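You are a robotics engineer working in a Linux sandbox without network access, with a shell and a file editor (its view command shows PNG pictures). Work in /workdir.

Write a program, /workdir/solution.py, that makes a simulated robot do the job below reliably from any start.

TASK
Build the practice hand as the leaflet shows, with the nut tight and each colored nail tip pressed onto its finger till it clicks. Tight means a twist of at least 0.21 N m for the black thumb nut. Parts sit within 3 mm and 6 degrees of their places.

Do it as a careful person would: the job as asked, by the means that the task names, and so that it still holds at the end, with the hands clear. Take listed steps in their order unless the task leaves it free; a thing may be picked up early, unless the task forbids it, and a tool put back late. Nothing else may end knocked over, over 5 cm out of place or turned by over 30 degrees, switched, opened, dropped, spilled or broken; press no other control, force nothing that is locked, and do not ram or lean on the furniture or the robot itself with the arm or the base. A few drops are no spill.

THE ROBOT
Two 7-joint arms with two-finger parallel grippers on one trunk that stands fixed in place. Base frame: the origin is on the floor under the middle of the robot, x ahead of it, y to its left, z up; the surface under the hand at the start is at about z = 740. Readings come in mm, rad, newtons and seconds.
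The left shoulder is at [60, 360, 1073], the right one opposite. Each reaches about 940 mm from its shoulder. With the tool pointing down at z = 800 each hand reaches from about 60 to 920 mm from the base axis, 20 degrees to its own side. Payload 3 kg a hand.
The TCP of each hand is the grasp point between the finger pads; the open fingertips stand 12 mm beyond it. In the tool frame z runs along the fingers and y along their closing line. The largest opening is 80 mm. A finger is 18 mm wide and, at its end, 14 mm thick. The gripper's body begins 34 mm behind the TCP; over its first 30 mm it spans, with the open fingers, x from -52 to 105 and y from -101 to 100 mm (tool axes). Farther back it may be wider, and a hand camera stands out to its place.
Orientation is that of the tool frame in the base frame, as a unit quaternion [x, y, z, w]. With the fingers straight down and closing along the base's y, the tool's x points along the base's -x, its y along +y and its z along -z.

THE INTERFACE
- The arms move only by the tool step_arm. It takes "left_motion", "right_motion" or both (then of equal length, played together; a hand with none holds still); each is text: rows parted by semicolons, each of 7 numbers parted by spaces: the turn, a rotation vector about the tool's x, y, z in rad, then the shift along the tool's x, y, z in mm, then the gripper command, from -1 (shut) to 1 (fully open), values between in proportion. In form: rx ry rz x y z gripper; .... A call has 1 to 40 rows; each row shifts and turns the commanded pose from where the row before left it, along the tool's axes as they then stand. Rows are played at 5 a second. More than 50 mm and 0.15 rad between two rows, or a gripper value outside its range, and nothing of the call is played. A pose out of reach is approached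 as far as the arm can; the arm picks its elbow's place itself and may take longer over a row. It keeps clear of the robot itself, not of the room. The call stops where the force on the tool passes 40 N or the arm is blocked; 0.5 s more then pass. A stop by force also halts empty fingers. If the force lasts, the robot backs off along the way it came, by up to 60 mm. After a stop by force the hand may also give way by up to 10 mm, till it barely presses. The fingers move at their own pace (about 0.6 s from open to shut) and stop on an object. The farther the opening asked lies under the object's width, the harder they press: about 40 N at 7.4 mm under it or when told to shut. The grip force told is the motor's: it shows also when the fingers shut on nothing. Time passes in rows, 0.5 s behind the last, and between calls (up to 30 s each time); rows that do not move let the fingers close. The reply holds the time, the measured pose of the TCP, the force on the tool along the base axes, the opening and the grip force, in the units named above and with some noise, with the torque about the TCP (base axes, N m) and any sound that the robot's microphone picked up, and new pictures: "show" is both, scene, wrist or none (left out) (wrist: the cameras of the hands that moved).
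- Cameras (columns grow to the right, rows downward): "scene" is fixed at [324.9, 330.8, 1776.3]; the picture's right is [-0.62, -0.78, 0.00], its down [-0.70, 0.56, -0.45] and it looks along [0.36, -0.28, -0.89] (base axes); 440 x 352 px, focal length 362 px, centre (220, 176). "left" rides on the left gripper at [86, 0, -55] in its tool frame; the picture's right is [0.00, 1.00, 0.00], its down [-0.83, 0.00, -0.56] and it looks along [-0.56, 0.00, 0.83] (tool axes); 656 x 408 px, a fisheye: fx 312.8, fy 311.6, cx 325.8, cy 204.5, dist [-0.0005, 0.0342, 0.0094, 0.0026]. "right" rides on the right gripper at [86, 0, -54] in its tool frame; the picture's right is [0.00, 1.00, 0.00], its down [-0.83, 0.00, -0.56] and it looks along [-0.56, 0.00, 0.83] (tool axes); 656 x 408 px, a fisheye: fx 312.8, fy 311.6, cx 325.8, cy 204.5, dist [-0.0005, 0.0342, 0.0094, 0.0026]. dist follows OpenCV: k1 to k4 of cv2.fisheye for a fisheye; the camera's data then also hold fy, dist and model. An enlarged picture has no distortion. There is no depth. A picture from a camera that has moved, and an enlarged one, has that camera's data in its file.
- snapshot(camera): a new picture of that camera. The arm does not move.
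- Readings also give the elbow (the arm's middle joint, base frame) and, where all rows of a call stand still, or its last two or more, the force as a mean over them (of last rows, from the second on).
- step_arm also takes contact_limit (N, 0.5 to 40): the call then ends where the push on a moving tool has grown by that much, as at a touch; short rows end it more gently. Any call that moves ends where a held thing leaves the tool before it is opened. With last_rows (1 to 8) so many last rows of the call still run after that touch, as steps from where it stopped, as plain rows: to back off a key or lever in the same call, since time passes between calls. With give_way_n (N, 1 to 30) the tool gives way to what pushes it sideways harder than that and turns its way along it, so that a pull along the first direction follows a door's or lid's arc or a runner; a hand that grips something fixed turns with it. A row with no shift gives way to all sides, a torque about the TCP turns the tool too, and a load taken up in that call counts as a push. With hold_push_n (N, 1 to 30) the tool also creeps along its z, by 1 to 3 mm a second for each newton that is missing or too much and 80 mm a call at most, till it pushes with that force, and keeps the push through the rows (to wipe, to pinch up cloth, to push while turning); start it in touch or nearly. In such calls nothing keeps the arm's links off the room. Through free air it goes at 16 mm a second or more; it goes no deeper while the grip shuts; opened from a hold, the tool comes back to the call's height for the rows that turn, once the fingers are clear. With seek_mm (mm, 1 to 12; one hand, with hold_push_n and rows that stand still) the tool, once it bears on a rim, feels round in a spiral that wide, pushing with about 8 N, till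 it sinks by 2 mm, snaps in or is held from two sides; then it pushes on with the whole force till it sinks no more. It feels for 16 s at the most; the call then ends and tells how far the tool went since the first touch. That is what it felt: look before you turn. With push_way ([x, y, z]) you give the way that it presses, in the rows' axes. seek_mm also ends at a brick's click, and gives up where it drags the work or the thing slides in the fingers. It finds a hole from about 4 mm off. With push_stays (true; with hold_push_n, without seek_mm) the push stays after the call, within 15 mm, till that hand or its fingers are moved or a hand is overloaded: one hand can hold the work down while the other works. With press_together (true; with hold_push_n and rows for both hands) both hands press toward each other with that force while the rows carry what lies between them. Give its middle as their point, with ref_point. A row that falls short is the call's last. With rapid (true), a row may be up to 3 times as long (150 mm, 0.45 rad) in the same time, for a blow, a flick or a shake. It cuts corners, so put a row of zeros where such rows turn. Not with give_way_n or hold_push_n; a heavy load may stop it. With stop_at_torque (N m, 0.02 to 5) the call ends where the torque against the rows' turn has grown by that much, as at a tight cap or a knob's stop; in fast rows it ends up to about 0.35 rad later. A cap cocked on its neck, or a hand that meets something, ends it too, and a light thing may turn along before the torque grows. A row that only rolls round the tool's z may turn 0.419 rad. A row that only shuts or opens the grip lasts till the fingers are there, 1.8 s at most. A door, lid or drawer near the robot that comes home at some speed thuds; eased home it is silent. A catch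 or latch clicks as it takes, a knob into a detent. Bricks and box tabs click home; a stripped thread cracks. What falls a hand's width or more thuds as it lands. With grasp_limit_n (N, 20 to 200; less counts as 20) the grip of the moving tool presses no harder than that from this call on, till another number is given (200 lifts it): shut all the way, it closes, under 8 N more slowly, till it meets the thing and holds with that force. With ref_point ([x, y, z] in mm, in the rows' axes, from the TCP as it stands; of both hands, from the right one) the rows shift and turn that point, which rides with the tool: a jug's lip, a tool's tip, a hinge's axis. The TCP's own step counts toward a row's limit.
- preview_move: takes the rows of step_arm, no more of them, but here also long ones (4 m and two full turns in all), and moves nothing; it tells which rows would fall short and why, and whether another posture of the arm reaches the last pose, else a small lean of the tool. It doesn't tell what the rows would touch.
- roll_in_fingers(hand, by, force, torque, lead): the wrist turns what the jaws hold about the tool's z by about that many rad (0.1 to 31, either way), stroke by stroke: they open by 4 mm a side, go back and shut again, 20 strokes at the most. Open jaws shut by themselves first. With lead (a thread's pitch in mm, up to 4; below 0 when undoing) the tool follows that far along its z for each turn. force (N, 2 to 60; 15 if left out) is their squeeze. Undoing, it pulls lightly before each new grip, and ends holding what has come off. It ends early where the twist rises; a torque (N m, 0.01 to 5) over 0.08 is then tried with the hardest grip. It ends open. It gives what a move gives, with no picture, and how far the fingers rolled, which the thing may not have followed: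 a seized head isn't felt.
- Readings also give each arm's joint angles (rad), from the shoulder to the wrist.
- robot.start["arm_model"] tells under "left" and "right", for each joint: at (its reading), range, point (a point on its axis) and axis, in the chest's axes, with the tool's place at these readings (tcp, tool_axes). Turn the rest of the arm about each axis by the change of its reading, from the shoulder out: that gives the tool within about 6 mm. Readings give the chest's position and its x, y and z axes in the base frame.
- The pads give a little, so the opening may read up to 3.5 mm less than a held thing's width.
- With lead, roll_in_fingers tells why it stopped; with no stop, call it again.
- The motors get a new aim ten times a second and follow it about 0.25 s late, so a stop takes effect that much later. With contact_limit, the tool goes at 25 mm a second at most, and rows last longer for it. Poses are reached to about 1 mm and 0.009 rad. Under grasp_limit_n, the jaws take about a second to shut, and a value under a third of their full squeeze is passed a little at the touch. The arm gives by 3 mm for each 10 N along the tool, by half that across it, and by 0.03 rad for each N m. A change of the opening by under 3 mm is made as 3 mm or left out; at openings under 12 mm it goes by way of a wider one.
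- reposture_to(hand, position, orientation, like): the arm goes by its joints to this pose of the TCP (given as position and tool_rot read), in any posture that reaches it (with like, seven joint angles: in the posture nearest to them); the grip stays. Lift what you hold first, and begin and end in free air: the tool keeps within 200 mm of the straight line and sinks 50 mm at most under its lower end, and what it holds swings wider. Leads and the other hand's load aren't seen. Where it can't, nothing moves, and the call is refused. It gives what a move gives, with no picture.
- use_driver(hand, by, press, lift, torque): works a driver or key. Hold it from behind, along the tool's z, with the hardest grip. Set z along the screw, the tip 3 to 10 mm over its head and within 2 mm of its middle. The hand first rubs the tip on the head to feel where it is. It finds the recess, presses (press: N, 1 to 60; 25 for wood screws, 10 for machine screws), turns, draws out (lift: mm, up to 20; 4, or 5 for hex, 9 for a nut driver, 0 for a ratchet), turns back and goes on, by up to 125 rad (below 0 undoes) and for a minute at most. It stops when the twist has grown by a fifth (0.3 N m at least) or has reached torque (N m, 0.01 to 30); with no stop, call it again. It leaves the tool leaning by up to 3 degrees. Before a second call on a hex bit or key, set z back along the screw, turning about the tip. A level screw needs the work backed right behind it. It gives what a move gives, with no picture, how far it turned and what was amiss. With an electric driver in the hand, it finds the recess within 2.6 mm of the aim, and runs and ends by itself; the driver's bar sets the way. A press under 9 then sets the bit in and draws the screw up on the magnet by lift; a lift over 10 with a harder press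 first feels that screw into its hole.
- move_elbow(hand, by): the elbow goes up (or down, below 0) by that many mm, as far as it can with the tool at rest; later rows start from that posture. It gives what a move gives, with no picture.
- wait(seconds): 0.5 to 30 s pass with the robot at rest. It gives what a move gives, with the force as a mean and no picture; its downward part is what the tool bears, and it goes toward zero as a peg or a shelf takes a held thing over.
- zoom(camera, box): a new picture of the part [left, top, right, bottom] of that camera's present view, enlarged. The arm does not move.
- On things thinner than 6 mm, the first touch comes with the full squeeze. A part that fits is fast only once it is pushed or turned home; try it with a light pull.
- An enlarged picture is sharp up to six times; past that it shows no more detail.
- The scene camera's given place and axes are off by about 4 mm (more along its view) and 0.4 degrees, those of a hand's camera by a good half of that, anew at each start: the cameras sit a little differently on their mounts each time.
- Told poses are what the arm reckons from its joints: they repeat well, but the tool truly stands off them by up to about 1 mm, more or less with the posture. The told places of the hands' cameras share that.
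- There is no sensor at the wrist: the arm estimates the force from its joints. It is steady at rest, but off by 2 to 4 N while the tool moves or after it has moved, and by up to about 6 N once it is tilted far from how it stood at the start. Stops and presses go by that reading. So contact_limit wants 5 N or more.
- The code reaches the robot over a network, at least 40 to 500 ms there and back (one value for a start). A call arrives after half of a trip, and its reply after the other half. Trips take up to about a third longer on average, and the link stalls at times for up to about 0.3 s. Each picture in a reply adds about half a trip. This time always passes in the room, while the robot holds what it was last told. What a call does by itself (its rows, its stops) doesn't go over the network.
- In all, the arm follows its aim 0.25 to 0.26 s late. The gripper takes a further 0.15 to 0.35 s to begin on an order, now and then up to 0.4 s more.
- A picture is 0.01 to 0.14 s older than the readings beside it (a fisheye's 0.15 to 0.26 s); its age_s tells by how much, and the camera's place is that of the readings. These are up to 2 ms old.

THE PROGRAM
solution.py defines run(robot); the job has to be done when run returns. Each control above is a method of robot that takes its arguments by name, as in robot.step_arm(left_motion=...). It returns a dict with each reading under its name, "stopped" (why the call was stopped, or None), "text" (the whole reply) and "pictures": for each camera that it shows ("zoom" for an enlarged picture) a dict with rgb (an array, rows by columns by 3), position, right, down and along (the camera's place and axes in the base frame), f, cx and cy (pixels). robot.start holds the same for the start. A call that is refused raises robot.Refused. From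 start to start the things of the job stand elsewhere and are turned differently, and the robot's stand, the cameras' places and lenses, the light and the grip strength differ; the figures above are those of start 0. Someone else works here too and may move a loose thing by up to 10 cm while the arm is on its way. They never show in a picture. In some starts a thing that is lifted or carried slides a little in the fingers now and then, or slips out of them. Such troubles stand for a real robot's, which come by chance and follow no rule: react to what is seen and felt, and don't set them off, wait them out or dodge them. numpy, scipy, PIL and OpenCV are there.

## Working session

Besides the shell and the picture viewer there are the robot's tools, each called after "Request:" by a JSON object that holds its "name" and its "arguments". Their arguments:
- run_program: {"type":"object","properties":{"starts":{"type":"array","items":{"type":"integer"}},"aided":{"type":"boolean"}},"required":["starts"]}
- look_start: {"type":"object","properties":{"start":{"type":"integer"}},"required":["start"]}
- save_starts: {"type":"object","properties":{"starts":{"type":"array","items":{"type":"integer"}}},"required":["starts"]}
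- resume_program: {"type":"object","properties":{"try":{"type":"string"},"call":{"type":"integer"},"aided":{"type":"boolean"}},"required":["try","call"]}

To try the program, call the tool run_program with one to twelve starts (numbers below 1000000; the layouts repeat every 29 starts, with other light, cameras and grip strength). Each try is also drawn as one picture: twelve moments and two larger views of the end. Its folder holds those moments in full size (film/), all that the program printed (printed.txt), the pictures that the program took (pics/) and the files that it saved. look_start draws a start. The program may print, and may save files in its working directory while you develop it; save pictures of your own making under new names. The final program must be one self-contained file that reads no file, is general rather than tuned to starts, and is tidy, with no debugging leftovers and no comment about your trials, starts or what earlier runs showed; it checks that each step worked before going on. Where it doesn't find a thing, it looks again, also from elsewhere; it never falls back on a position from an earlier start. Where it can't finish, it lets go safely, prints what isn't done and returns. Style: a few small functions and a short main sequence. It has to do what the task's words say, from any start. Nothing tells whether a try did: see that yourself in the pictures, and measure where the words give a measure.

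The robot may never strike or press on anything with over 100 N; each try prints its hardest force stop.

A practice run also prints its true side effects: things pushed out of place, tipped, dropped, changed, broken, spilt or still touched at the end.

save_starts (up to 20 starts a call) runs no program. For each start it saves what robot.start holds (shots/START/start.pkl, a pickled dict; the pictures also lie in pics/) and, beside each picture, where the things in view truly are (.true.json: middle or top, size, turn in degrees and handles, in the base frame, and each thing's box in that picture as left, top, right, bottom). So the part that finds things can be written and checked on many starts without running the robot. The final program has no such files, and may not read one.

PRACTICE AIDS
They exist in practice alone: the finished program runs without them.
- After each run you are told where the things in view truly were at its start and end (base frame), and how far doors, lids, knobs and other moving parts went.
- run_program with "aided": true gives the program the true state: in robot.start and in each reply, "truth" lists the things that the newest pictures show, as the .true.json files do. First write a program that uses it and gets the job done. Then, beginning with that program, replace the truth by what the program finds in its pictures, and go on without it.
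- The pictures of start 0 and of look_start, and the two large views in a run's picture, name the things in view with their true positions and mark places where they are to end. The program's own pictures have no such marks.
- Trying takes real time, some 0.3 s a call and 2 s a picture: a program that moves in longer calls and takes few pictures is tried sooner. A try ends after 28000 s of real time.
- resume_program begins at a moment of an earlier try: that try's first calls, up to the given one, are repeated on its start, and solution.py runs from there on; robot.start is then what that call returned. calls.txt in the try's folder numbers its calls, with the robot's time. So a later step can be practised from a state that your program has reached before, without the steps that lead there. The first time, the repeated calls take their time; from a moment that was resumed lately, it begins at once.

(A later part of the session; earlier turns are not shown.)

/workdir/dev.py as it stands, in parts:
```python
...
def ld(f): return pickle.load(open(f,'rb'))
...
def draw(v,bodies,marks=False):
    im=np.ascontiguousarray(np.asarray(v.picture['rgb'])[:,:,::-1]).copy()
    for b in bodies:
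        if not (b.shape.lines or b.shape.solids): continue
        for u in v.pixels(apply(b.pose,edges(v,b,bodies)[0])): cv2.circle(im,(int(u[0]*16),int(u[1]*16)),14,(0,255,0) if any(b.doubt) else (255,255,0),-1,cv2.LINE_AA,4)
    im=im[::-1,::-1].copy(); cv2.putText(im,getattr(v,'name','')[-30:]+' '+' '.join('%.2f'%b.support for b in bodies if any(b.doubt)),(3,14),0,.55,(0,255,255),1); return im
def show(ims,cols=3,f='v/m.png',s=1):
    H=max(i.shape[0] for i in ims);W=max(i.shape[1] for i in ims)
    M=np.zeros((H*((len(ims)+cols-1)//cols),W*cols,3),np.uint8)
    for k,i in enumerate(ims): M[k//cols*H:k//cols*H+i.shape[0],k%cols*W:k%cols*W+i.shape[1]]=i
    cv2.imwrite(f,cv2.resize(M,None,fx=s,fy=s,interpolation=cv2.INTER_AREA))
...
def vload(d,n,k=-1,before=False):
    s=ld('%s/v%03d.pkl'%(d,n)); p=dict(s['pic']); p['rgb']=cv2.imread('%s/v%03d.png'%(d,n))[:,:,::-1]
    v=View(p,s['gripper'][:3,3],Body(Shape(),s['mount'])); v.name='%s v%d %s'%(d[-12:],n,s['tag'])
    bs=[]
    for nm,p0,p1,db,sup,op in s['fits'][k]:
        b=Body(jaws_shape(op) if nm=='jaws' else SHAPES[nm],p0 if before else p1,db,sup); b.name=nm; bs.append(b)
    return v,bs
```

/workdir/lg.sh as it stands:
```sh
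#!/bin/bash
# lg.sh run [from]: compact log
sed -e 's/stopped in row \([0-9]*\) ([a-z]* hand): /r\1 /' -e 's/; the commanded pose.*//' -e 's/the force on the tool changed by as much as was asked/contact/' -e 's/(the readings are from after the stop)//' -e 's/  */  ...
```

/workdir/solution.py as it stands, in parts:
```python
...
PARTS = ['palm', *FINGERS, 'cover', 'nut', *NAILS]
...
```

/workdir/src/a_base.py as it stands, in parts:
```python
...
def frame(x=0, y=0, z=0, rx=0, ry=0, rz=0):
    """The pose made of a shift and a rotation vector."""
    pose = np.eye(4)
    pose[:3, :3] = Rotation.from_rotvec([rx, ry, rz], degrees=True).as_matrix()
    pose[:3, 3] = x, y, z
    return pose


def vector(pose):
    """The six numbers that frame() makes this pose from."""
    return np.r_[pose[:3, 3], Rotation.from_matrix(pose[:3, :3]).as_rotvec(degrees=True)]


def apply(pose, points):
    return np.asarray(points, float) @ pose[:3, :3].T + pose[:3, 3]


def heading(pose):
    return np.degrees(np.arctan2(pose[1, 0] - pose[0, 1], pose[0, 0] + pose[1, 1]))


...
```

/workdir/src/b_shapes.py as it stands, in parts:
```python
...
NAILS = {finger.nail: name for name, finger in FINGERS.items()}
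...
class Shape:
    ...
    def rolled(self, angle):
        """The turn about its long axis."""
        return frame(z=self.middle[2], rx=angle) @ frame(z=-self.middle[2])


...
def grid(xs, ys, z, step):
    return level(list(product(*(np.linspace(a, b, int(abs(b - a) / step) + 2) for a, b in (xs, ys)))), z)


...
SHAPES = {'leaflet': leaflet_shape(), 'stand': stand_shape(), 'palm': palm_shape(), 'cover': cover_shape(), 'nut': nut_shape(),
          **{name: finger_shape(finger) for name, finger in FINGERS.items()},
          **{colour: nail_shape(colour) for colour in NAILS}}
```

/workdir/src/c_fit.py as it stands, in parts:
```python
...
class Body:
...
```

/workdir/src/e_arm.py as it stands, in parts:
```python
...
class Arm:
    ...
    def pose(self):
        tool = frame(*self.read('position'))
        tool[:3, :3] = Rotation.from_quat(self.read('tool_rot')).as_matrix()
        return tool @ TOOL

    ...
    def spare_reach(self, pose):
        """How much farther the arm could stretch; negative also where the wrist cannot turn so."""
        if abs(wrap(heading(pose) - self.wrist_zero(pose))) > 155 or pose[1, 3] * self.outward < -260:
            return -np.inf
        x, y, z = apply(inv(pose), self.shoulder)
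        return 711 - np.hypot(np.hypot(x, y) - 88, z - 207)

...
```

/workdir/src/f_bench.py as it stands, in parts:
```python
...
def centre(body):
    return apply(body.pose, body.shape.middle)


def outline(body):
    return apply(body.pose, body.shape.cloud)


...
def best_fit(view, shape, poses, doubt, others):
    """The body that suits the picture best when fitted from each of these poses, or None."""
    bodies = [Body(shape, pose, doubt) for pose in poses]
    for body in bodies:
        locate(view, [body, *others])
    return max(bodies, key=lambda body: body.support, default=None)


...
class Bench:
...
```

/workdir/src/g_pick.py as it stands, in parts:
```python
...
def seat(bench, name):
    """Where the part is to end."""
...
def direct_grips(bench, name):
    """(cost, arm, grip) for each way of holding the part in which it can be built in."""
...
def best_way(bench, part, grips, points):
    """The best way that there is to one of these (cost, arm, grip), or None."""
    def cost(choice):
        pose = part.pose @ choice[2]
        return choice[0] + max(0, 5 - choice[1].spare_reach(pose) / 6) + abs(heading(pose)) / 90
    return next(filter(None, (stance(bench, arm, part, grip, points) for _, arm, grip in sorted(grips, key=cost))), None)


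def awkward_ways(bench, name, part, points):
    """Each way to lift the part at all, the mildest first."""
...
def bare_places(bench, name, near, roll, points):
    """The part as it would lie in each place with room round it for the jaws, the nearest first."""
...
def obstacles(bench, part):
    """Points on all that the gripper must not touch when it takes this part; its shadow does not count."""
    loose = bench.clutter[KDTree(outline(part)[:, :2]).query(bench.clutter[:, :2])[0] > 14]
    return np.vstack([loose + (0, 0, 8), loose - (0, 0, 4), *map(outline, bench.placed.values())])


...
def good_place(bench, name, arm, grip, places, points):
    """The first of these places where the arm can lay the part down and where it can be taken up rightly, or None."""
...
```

View /workdir/v/m.png

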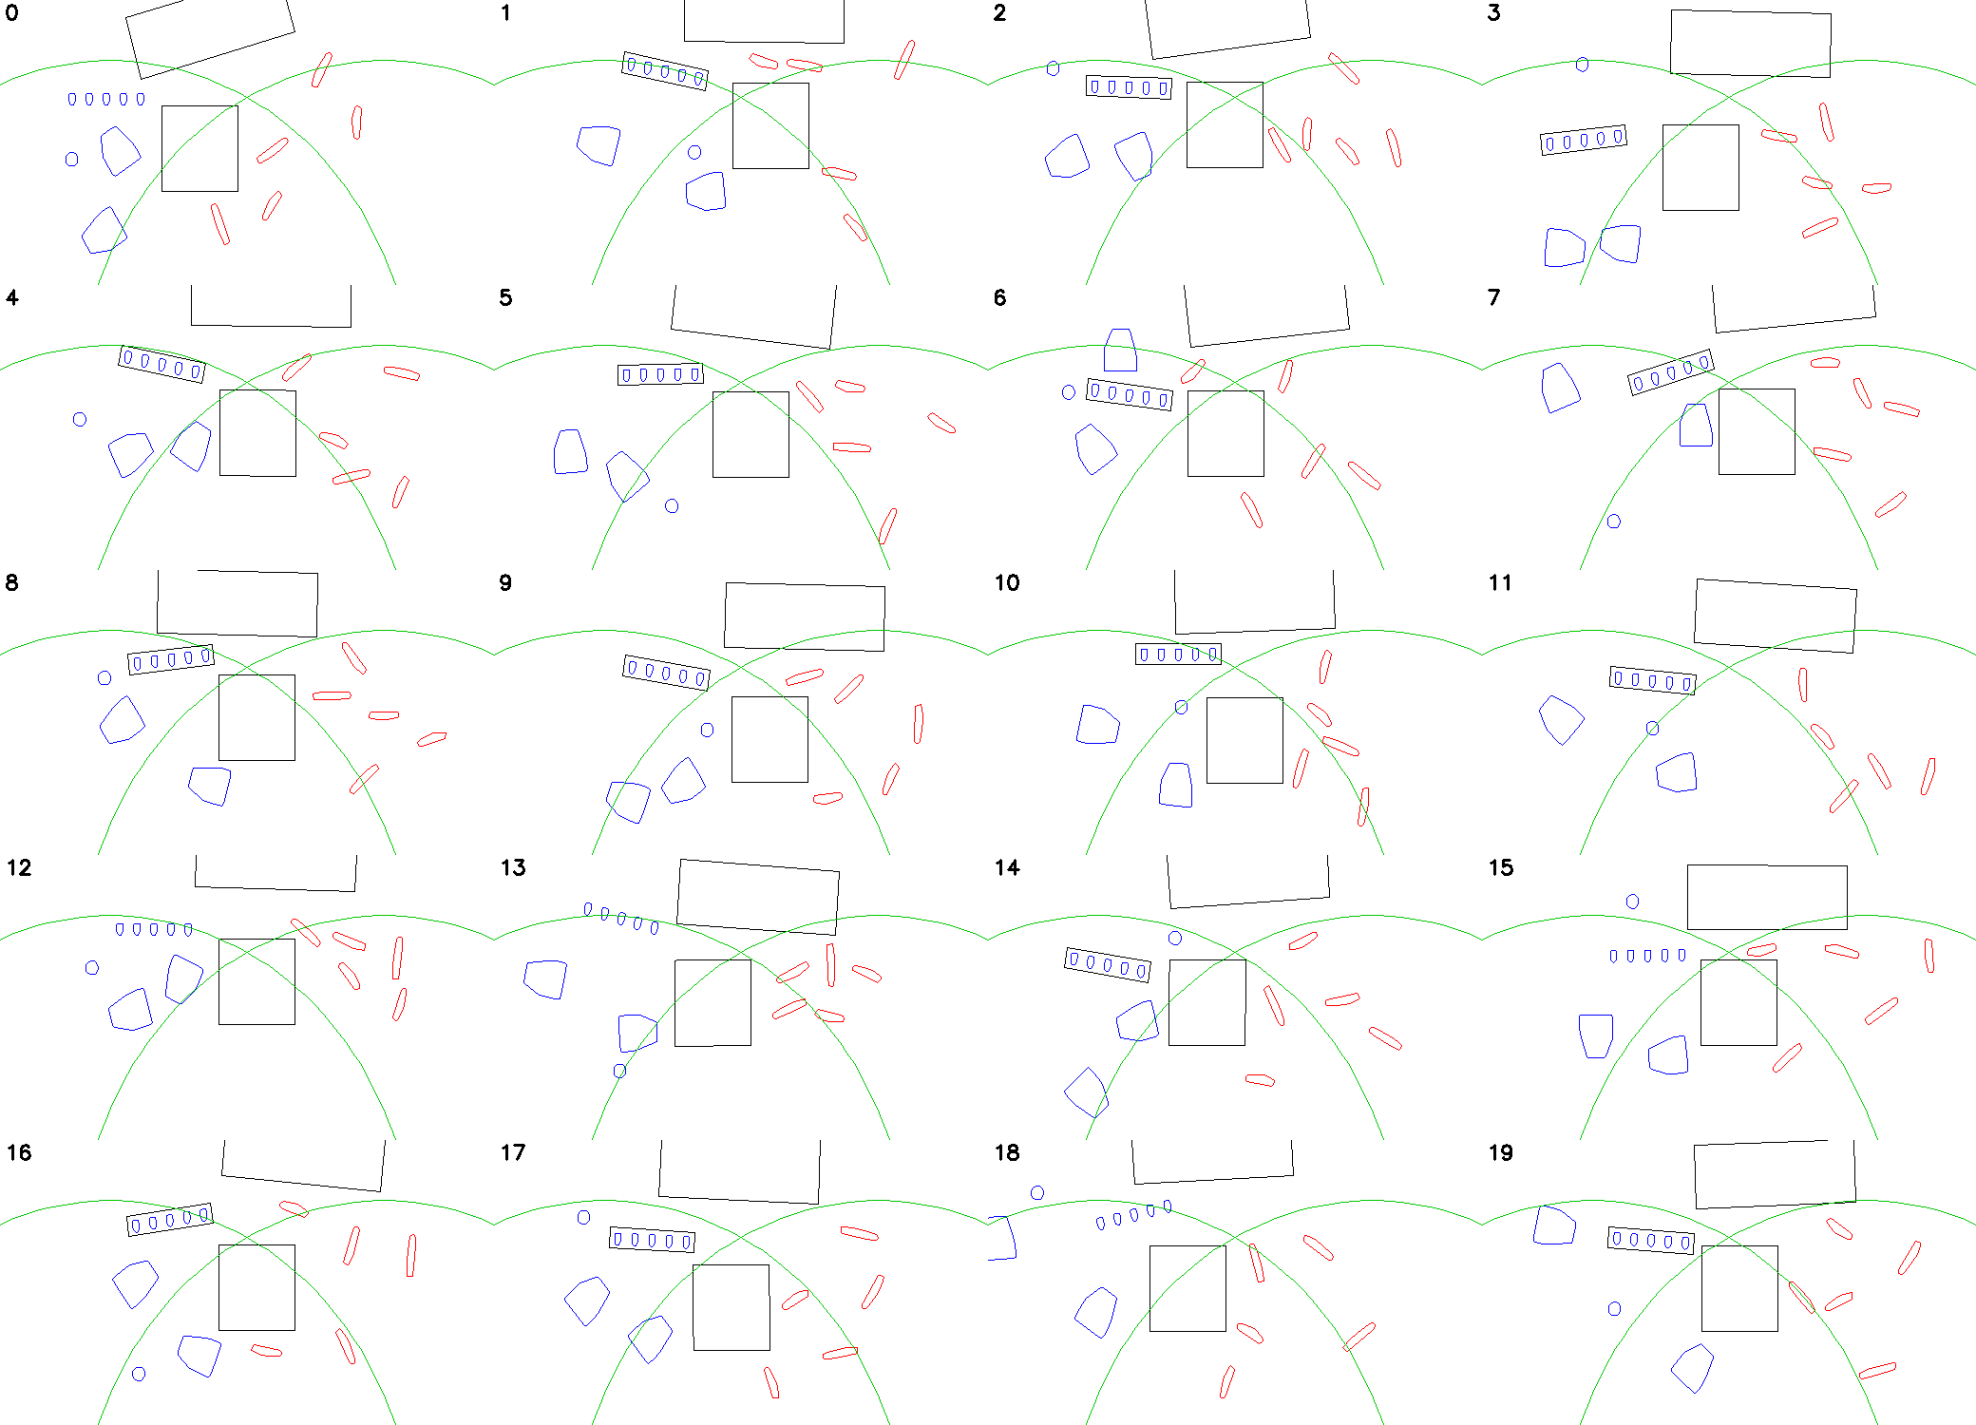

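```bash
cd /workdir; cat > simplan.py <<'E'
from dev import *
L=ld('layouts.pkl')
L[11]['stand']=frame(640,-40,762)
def foot(c):
    g=grid((c[:,0].min()-8,c[:,0].max()+8),(c[:,1].min()-8,c[:,1].max()+8),749,3); return g[KDTree(c[:,:2]).query(g[:,:2])[0]<6]
def setup(l,n=0):
    class R: start=ld('shots/%d/start.pkl'%n)
    b=Bench(R); b.placed={k:Body(SHAPES[k],l[k]) for k in('leaflet','stand')}
    if l.get('holder') is None:
        P=np.array([l[c][:2,3] for c in NAILS]); l['holder']=frame(*P.mean(0),740,rz=heading(l['red'])+90)
    parts={k:Body(SHAPES[k],l[k]) for k in PARTS if k in l}
    def upd(): b.clutter=np.vstack([foot(apply(l['holder'],grid((-112,112),(-24,24),0,4)))]+[foot(outline(p)) for k,p in parts.items() if k not in b.placed and k not in NAILS])
    return b,parts,upd
def desc(w,part): 
    g=vector(inv(part.pose@w.grip)@w.pose); return '%s tilt%.0f sw%.0f op%.0f r%.0f'%(w.arm.side[0],np.degrees(np.arccos(w.pose[2,2])),g[5],w.opening,w.arm.spare_reach(w.pose))
def sim(l,n=0):
    b,parts,upd=setup(l,n); out=[]; bad=0
    for name in PARTS:
        if name in parts:
            upd(); part=parts[name]; pts=obstacles(b,part); t=time.time()
            w=best_way(b,part,direct_grips(b,name),pts)
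            if not w:
                places=bare_places(b,name,part.pose,0,pts)
                w=next((w for w in islice(awkward_ways(b,name,part,pts),12) if good_place(b,name,w.arm,w.grip,places,pts) is not None),None)
                out.append(name+':'+(desc(w,part) if w else 'NONE!!!')+' %.0fs'%(time.time()-t)); bad+=not w
        b.placed[name]=Body(SHAPES[name],seat(b,name))
    return bad,out
if __name__=='__main__':
    for n in map(int,sys.argv[1:]): print(n,' | '.join(sim(L[n],n)[1]),flush=True)
E
(python3 simplan.py 0 2 4 6 8 10 12 14 16 18 > s1.txt &  python3 simplan.py 1 3 5 7 9 11 13 15 17 19 > s2.txt; wait); sort -n s1.txt s2.txt
```

```text
0 index:r tilt0 sw-0 op31 r4 0s | thumb:r tilt0 sw-0 op33 r141 2s
1 palm:r tilt0 sw0 op62 r103 0s | index:r tilt0 sw-0 op32 r242 0s | thumb:NONE!!! 2s | ring:r tilt12 sw-44 op55 r19 1s | middle:r tilt0 sw0 op31 r2 0s | cover:l tilt0 sw0 op64 r172 6s
2 thumb:r tilt0 sw0 op33 r148 0s | middle:r tilt0 sw0 op29 r36 0s
3 ring:r tilt0 sw0 op29 r144 0s
4 cover:l tilt0 sw0 op64 r218 0s
5 
6 palm:l tilt12 sw0 op62 r11 0s | thumb:l tilt0 sw0 op33 r3 0s
7 little:r tilt0 sw0 op30 r106 0s
8 
9 ring:r tilt0 sw-0 op31 r129 0s | middle:r tilt8 sw-0 op32 r99 1s
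10 middle:r tilt0 sw0 op29 r270 0s
11 
12 palm:l tilt0 sw0 op62 r145 0s | ring:r tilt0 sw0 op31 r13 0s
13 
14 
15 index:r tilt0 sw0 op30 r81 0s | thumb:r tilt0 sw60 op80 r26 3s | little:r tiltnan sw0 op30 r70 0s | nut:l tilt18 sw0 op46 r5 0s
16 thumb:r tilt18 sw-29 op46 r24 1s | cover:l tilt0 sw0 op64 r154 0s
17 cover:l tilt0 sw-0 op64 r198 0s
18 index:r tilt0 sw0 op32 r88 0s | cover:l tilt0 sw0 op64 r220 0s | nut:l tilt18 sw0 op46 r12 0s
19 thumb:r tilt0 sw-15 op37 r62 0s/workdir/simplan.py:15: RuntimeWarning: invalid value encountered in arccos
  g=vector(inv(part.pose@w.grip)@w.pose); return '%s tilt%.0f sw%.0f op%.0f r%.0f'%(w.arm.side[0],np.degrees(np.arccos(w.pose[2,2])),g[5],w.opening,w.arm.spare_reach(w.pose))
```

```bash
cd /workdir; ./lg.sh 020_start9 | grep -n "purple" | tail -30; ./lg.sh 020_start4 | grep -n " ring" | tail -20; python3 - <<'E'
from dev import *
ims=[]
for d,n in (('runs/020_start9',103),('runs/020_start9',94),('runs/020_start4',42)):
    v,bs=vload(d,n); ims.append(draw(v,[]))
show(ims,3)
E
```

```text
368:[350] ===== purple
369:[353] best v100 purple of 12 at [749.39 105.23 757.97 0. 0. -7.97] sup 0.98
370:[355] fit v101 purple moved [ 0.04 -0.07 -0.4 0. -0. -0.08] at [749.42 105.15 757.57 0. -0. -8.05] sup 1.00
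373:[358] TRUTH purple mine-true [-1.2 -1.74 -0.23] yaw 0.6 tilt 0 true [744.0, 108.0, 762.0] -99.0 [758.0, 765.0]
375:[361] LOST purple it slipped out of the jaws
376:[365] best v103 purple of 12 at [ 442.45 -124.37 740.92 0. -0. -131.89] sup 0.76
377:[368] fit v104 purple moved [ 3.79 -1.13 0.45 -0. 0. -0.32] at [ 439.08 -126.44 741.38 0. 0. -132.21] sup 0.75
380:[371] TRUTH purple mine-true [-1.55 -1.59 1.35] yaw 177.4 tilt 180 true [445.0, -120.0, 744.0] -40.0 [740.0, 747.0]
384:[376] best v107 purple of 3 at [ 530.5 -114.2 803.99 -0.88 7.46 10.3 ] sup 0.91
385:[376] measure purple slid [ 0.18 -0.12 -0.19 -0.05 7.05 0.04] sup 0.91
386:[376] TRUTH purple mine-true [ 0.67 -1.24 1.62] yaw 179.3 tilt 178 true [524.0, -114.0, 807.0] 101.0 [803.0, 811.0]
390:[380] lower purple 0.7 left [-0.07 -0.26 3.85 -0.17 0.28 -0.12] held [ 3.07 -0.12 -13.86 -0.05 1.05 0.05]
396:[386] best v109 purple of 3 at [ 530.36 -113.85 805.77 -0.02 -1.89 10.35] sup 0.91
397:[386] measure purple slid [ 0.58 -0.02 0.25 0.08 -2.08 -0.01] sup 0.91
398:[386] TRUTH purple mine-true [ 0.87 -1.02 1.38] yaw 179.3 tilt 171 true [523.0, -114.0, 808.0] 101.0 [802.0, 814.0]
402:[390] lower purple 0.7 left [ 0.56 -0.21 3.48 0.09 0.16 -0.21] held [ 3.9 -0.14 -13.49 0.03 -1.03 0.03]
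408:[396] best v111 purple of 3 at [ 530.2 -113.57 805.03 -0.54 6.98 9.88] sup 0.87
409:[396] measure purple slid [1.16 0.09 0.23 0.02 6.64 0. ] sup 0.87
410:[396] TRUTH purple mine-true [ 2.33 -0.6 0.62] yaw 179.9 tilt 179 true [522.0, -114.0, 809.0] 100.0 [805.0, 813.0]
414:[400] lower purple 1.2 left [ 0.79 -0.57 2.49 0.23 -0.11 -0.27] held [ 4.28 -0.05 -13.67 0.05 5.61 0.04]
420:[406] best v113 purple of 3 at [ 529.32 -114.6 805.03 -0.21 0.78 10.98] sup 0.86
421:[406] measure purple slid [-0.17 -0.01 0.2 0.02 0.59 0.02] sup 0.86
422:[406] TRUTH purple mine-true [ 1.01 0.19 -0.06] yaw 180.0 tilt 174 true [522.0, -116.0, 809.0] 101.0 [804.0, 813.0]
426:[410] lower purple 1.7 left [ 0.13 -0.73 3.14 0.04 0.05 0.2 ] held [ 4.04 -0.06 -13.51 0.07 6.2 0.05]
138:[119] ===== ring
139:[122] best v36 ring of 1 at [ 790.42 -431.83 740.65 0. 0. -100.41] sup 0.97
140:[124] fit v37 ring moved [ 0.47 -0.12 0.68 0. 0. -0.12] at [ 790.21 -432.27 741.33 0. 0. -100.52] sup 0.97
143:[127] TRUTH ring mine-true [0.66 2.32 0.84] yaw -0.5 tilt 0 true [794.0, -407.0, 749.0] 170.0 [740.0, 758.0]
145:[130] LOST ring it slipped out of the jaws
146:[133] best v39 ring of 1 at [ 707.49 -280.22 740.53 -0. -0. -44.16] sup 0.92
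147:[135] fit v40 ring moved [ 0.41 0.1 0.68 0. 0. -0.07] at [ 707.85 -280.43 741.21 0. 0. -44.23] sup 0.97
150:[138] TRUTH ring mine-true [-0.5 1.63 0.82] yaw -0.1 tilt 0 true [688.0, -263.0, 749.0] -134.0 [740.0, 758.0]
152:[141] LOST ring it slipped out of the jaws
153:[144] best v42 ring of 1 at [ 703.74 -274.27 740.11 0. 0. -54.82] sup 0.47
154:[147] best v43 ring of 1 at [ 703.44 -274.09 740.82 0. 0. -54.51] sup 0.45
155:[162] best v44 ring of 1 at [ 703.82 -274.35 740.01 0. 0. -54.67] sup 0.46
156:[165] best v45 ring of 1 at [ 704.12 -274.44 739.92 -0. -0. -54.54] sup 0.47
```

View /workdir/v/m.png

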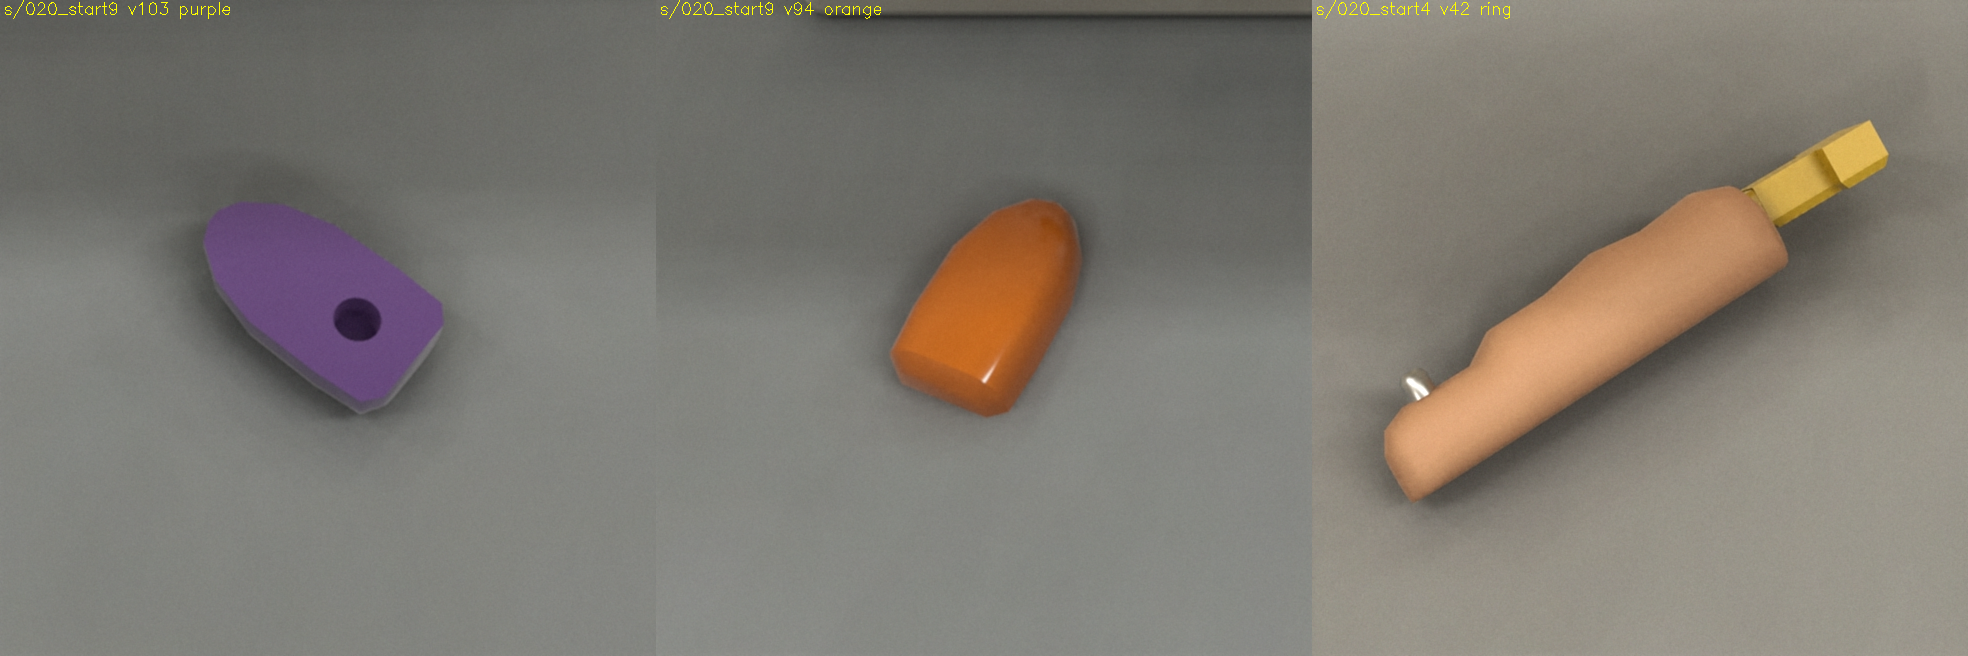

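```bash
cd /workdir; cat > t12.py <<'E'
from dev import *
v,bs=vload('runs/020_start4',42); p=bs[0].pose; sh=SHAPES['ring']; ims=[]
for r in (-50,-70,-90,-110,70,180):
    f=best_fit(v,sh,[p@sh.rolled(r)],(2.5,2.5,2.5,10,6,4),bs[1:]); 
    f=best_fit(v,sh,[f.pose],(1,1,2.5,8,3,2),bs[1:]); print(r,'%.2f'%f.support,centre(f),f.pose[2,:3],np.degrees(np.arctan2(f.pose[2,1],f.pose[2,2])),outline(f)[:,2].min()); ims.append(draw(v,[f]))
show(ims,3)
E
python3 t12.py; grep -i "ring finger" runs/020_start4/*.txt | tail -3 | cut -c1-300
```

```text
-50 0.93 [ 686.43 -250.58  751.29] [ 0.01 -0.85  0.53] -57.99751976847723 741.2311848166031
-70 0.94 [ 686.37 -250.58  751.39] [ 0.01 -0.85  0.53] -58.02826135492639 741.3323280771397
-90 0.93 [ 686.33 -250.59  751.47] [ 0.01 -0.85  0.53] -58.046067583398454 741.4250791320359
-110 0.67 [ 694.33 -251.24  739.87] [ 0.15 -0.83 -0.54] -123.22863947094646 727.3036383180394
70 0.45 [ 689.28 -251.41  744.9 ] [0.14 0.65 0.75] 40.968802006769806 730.5437426326134
180 0.49 [ 690.99 -250.79  743.96] [ 0.2  -0.19 -0.96] -168.58930480802954 729.2239946447778
```

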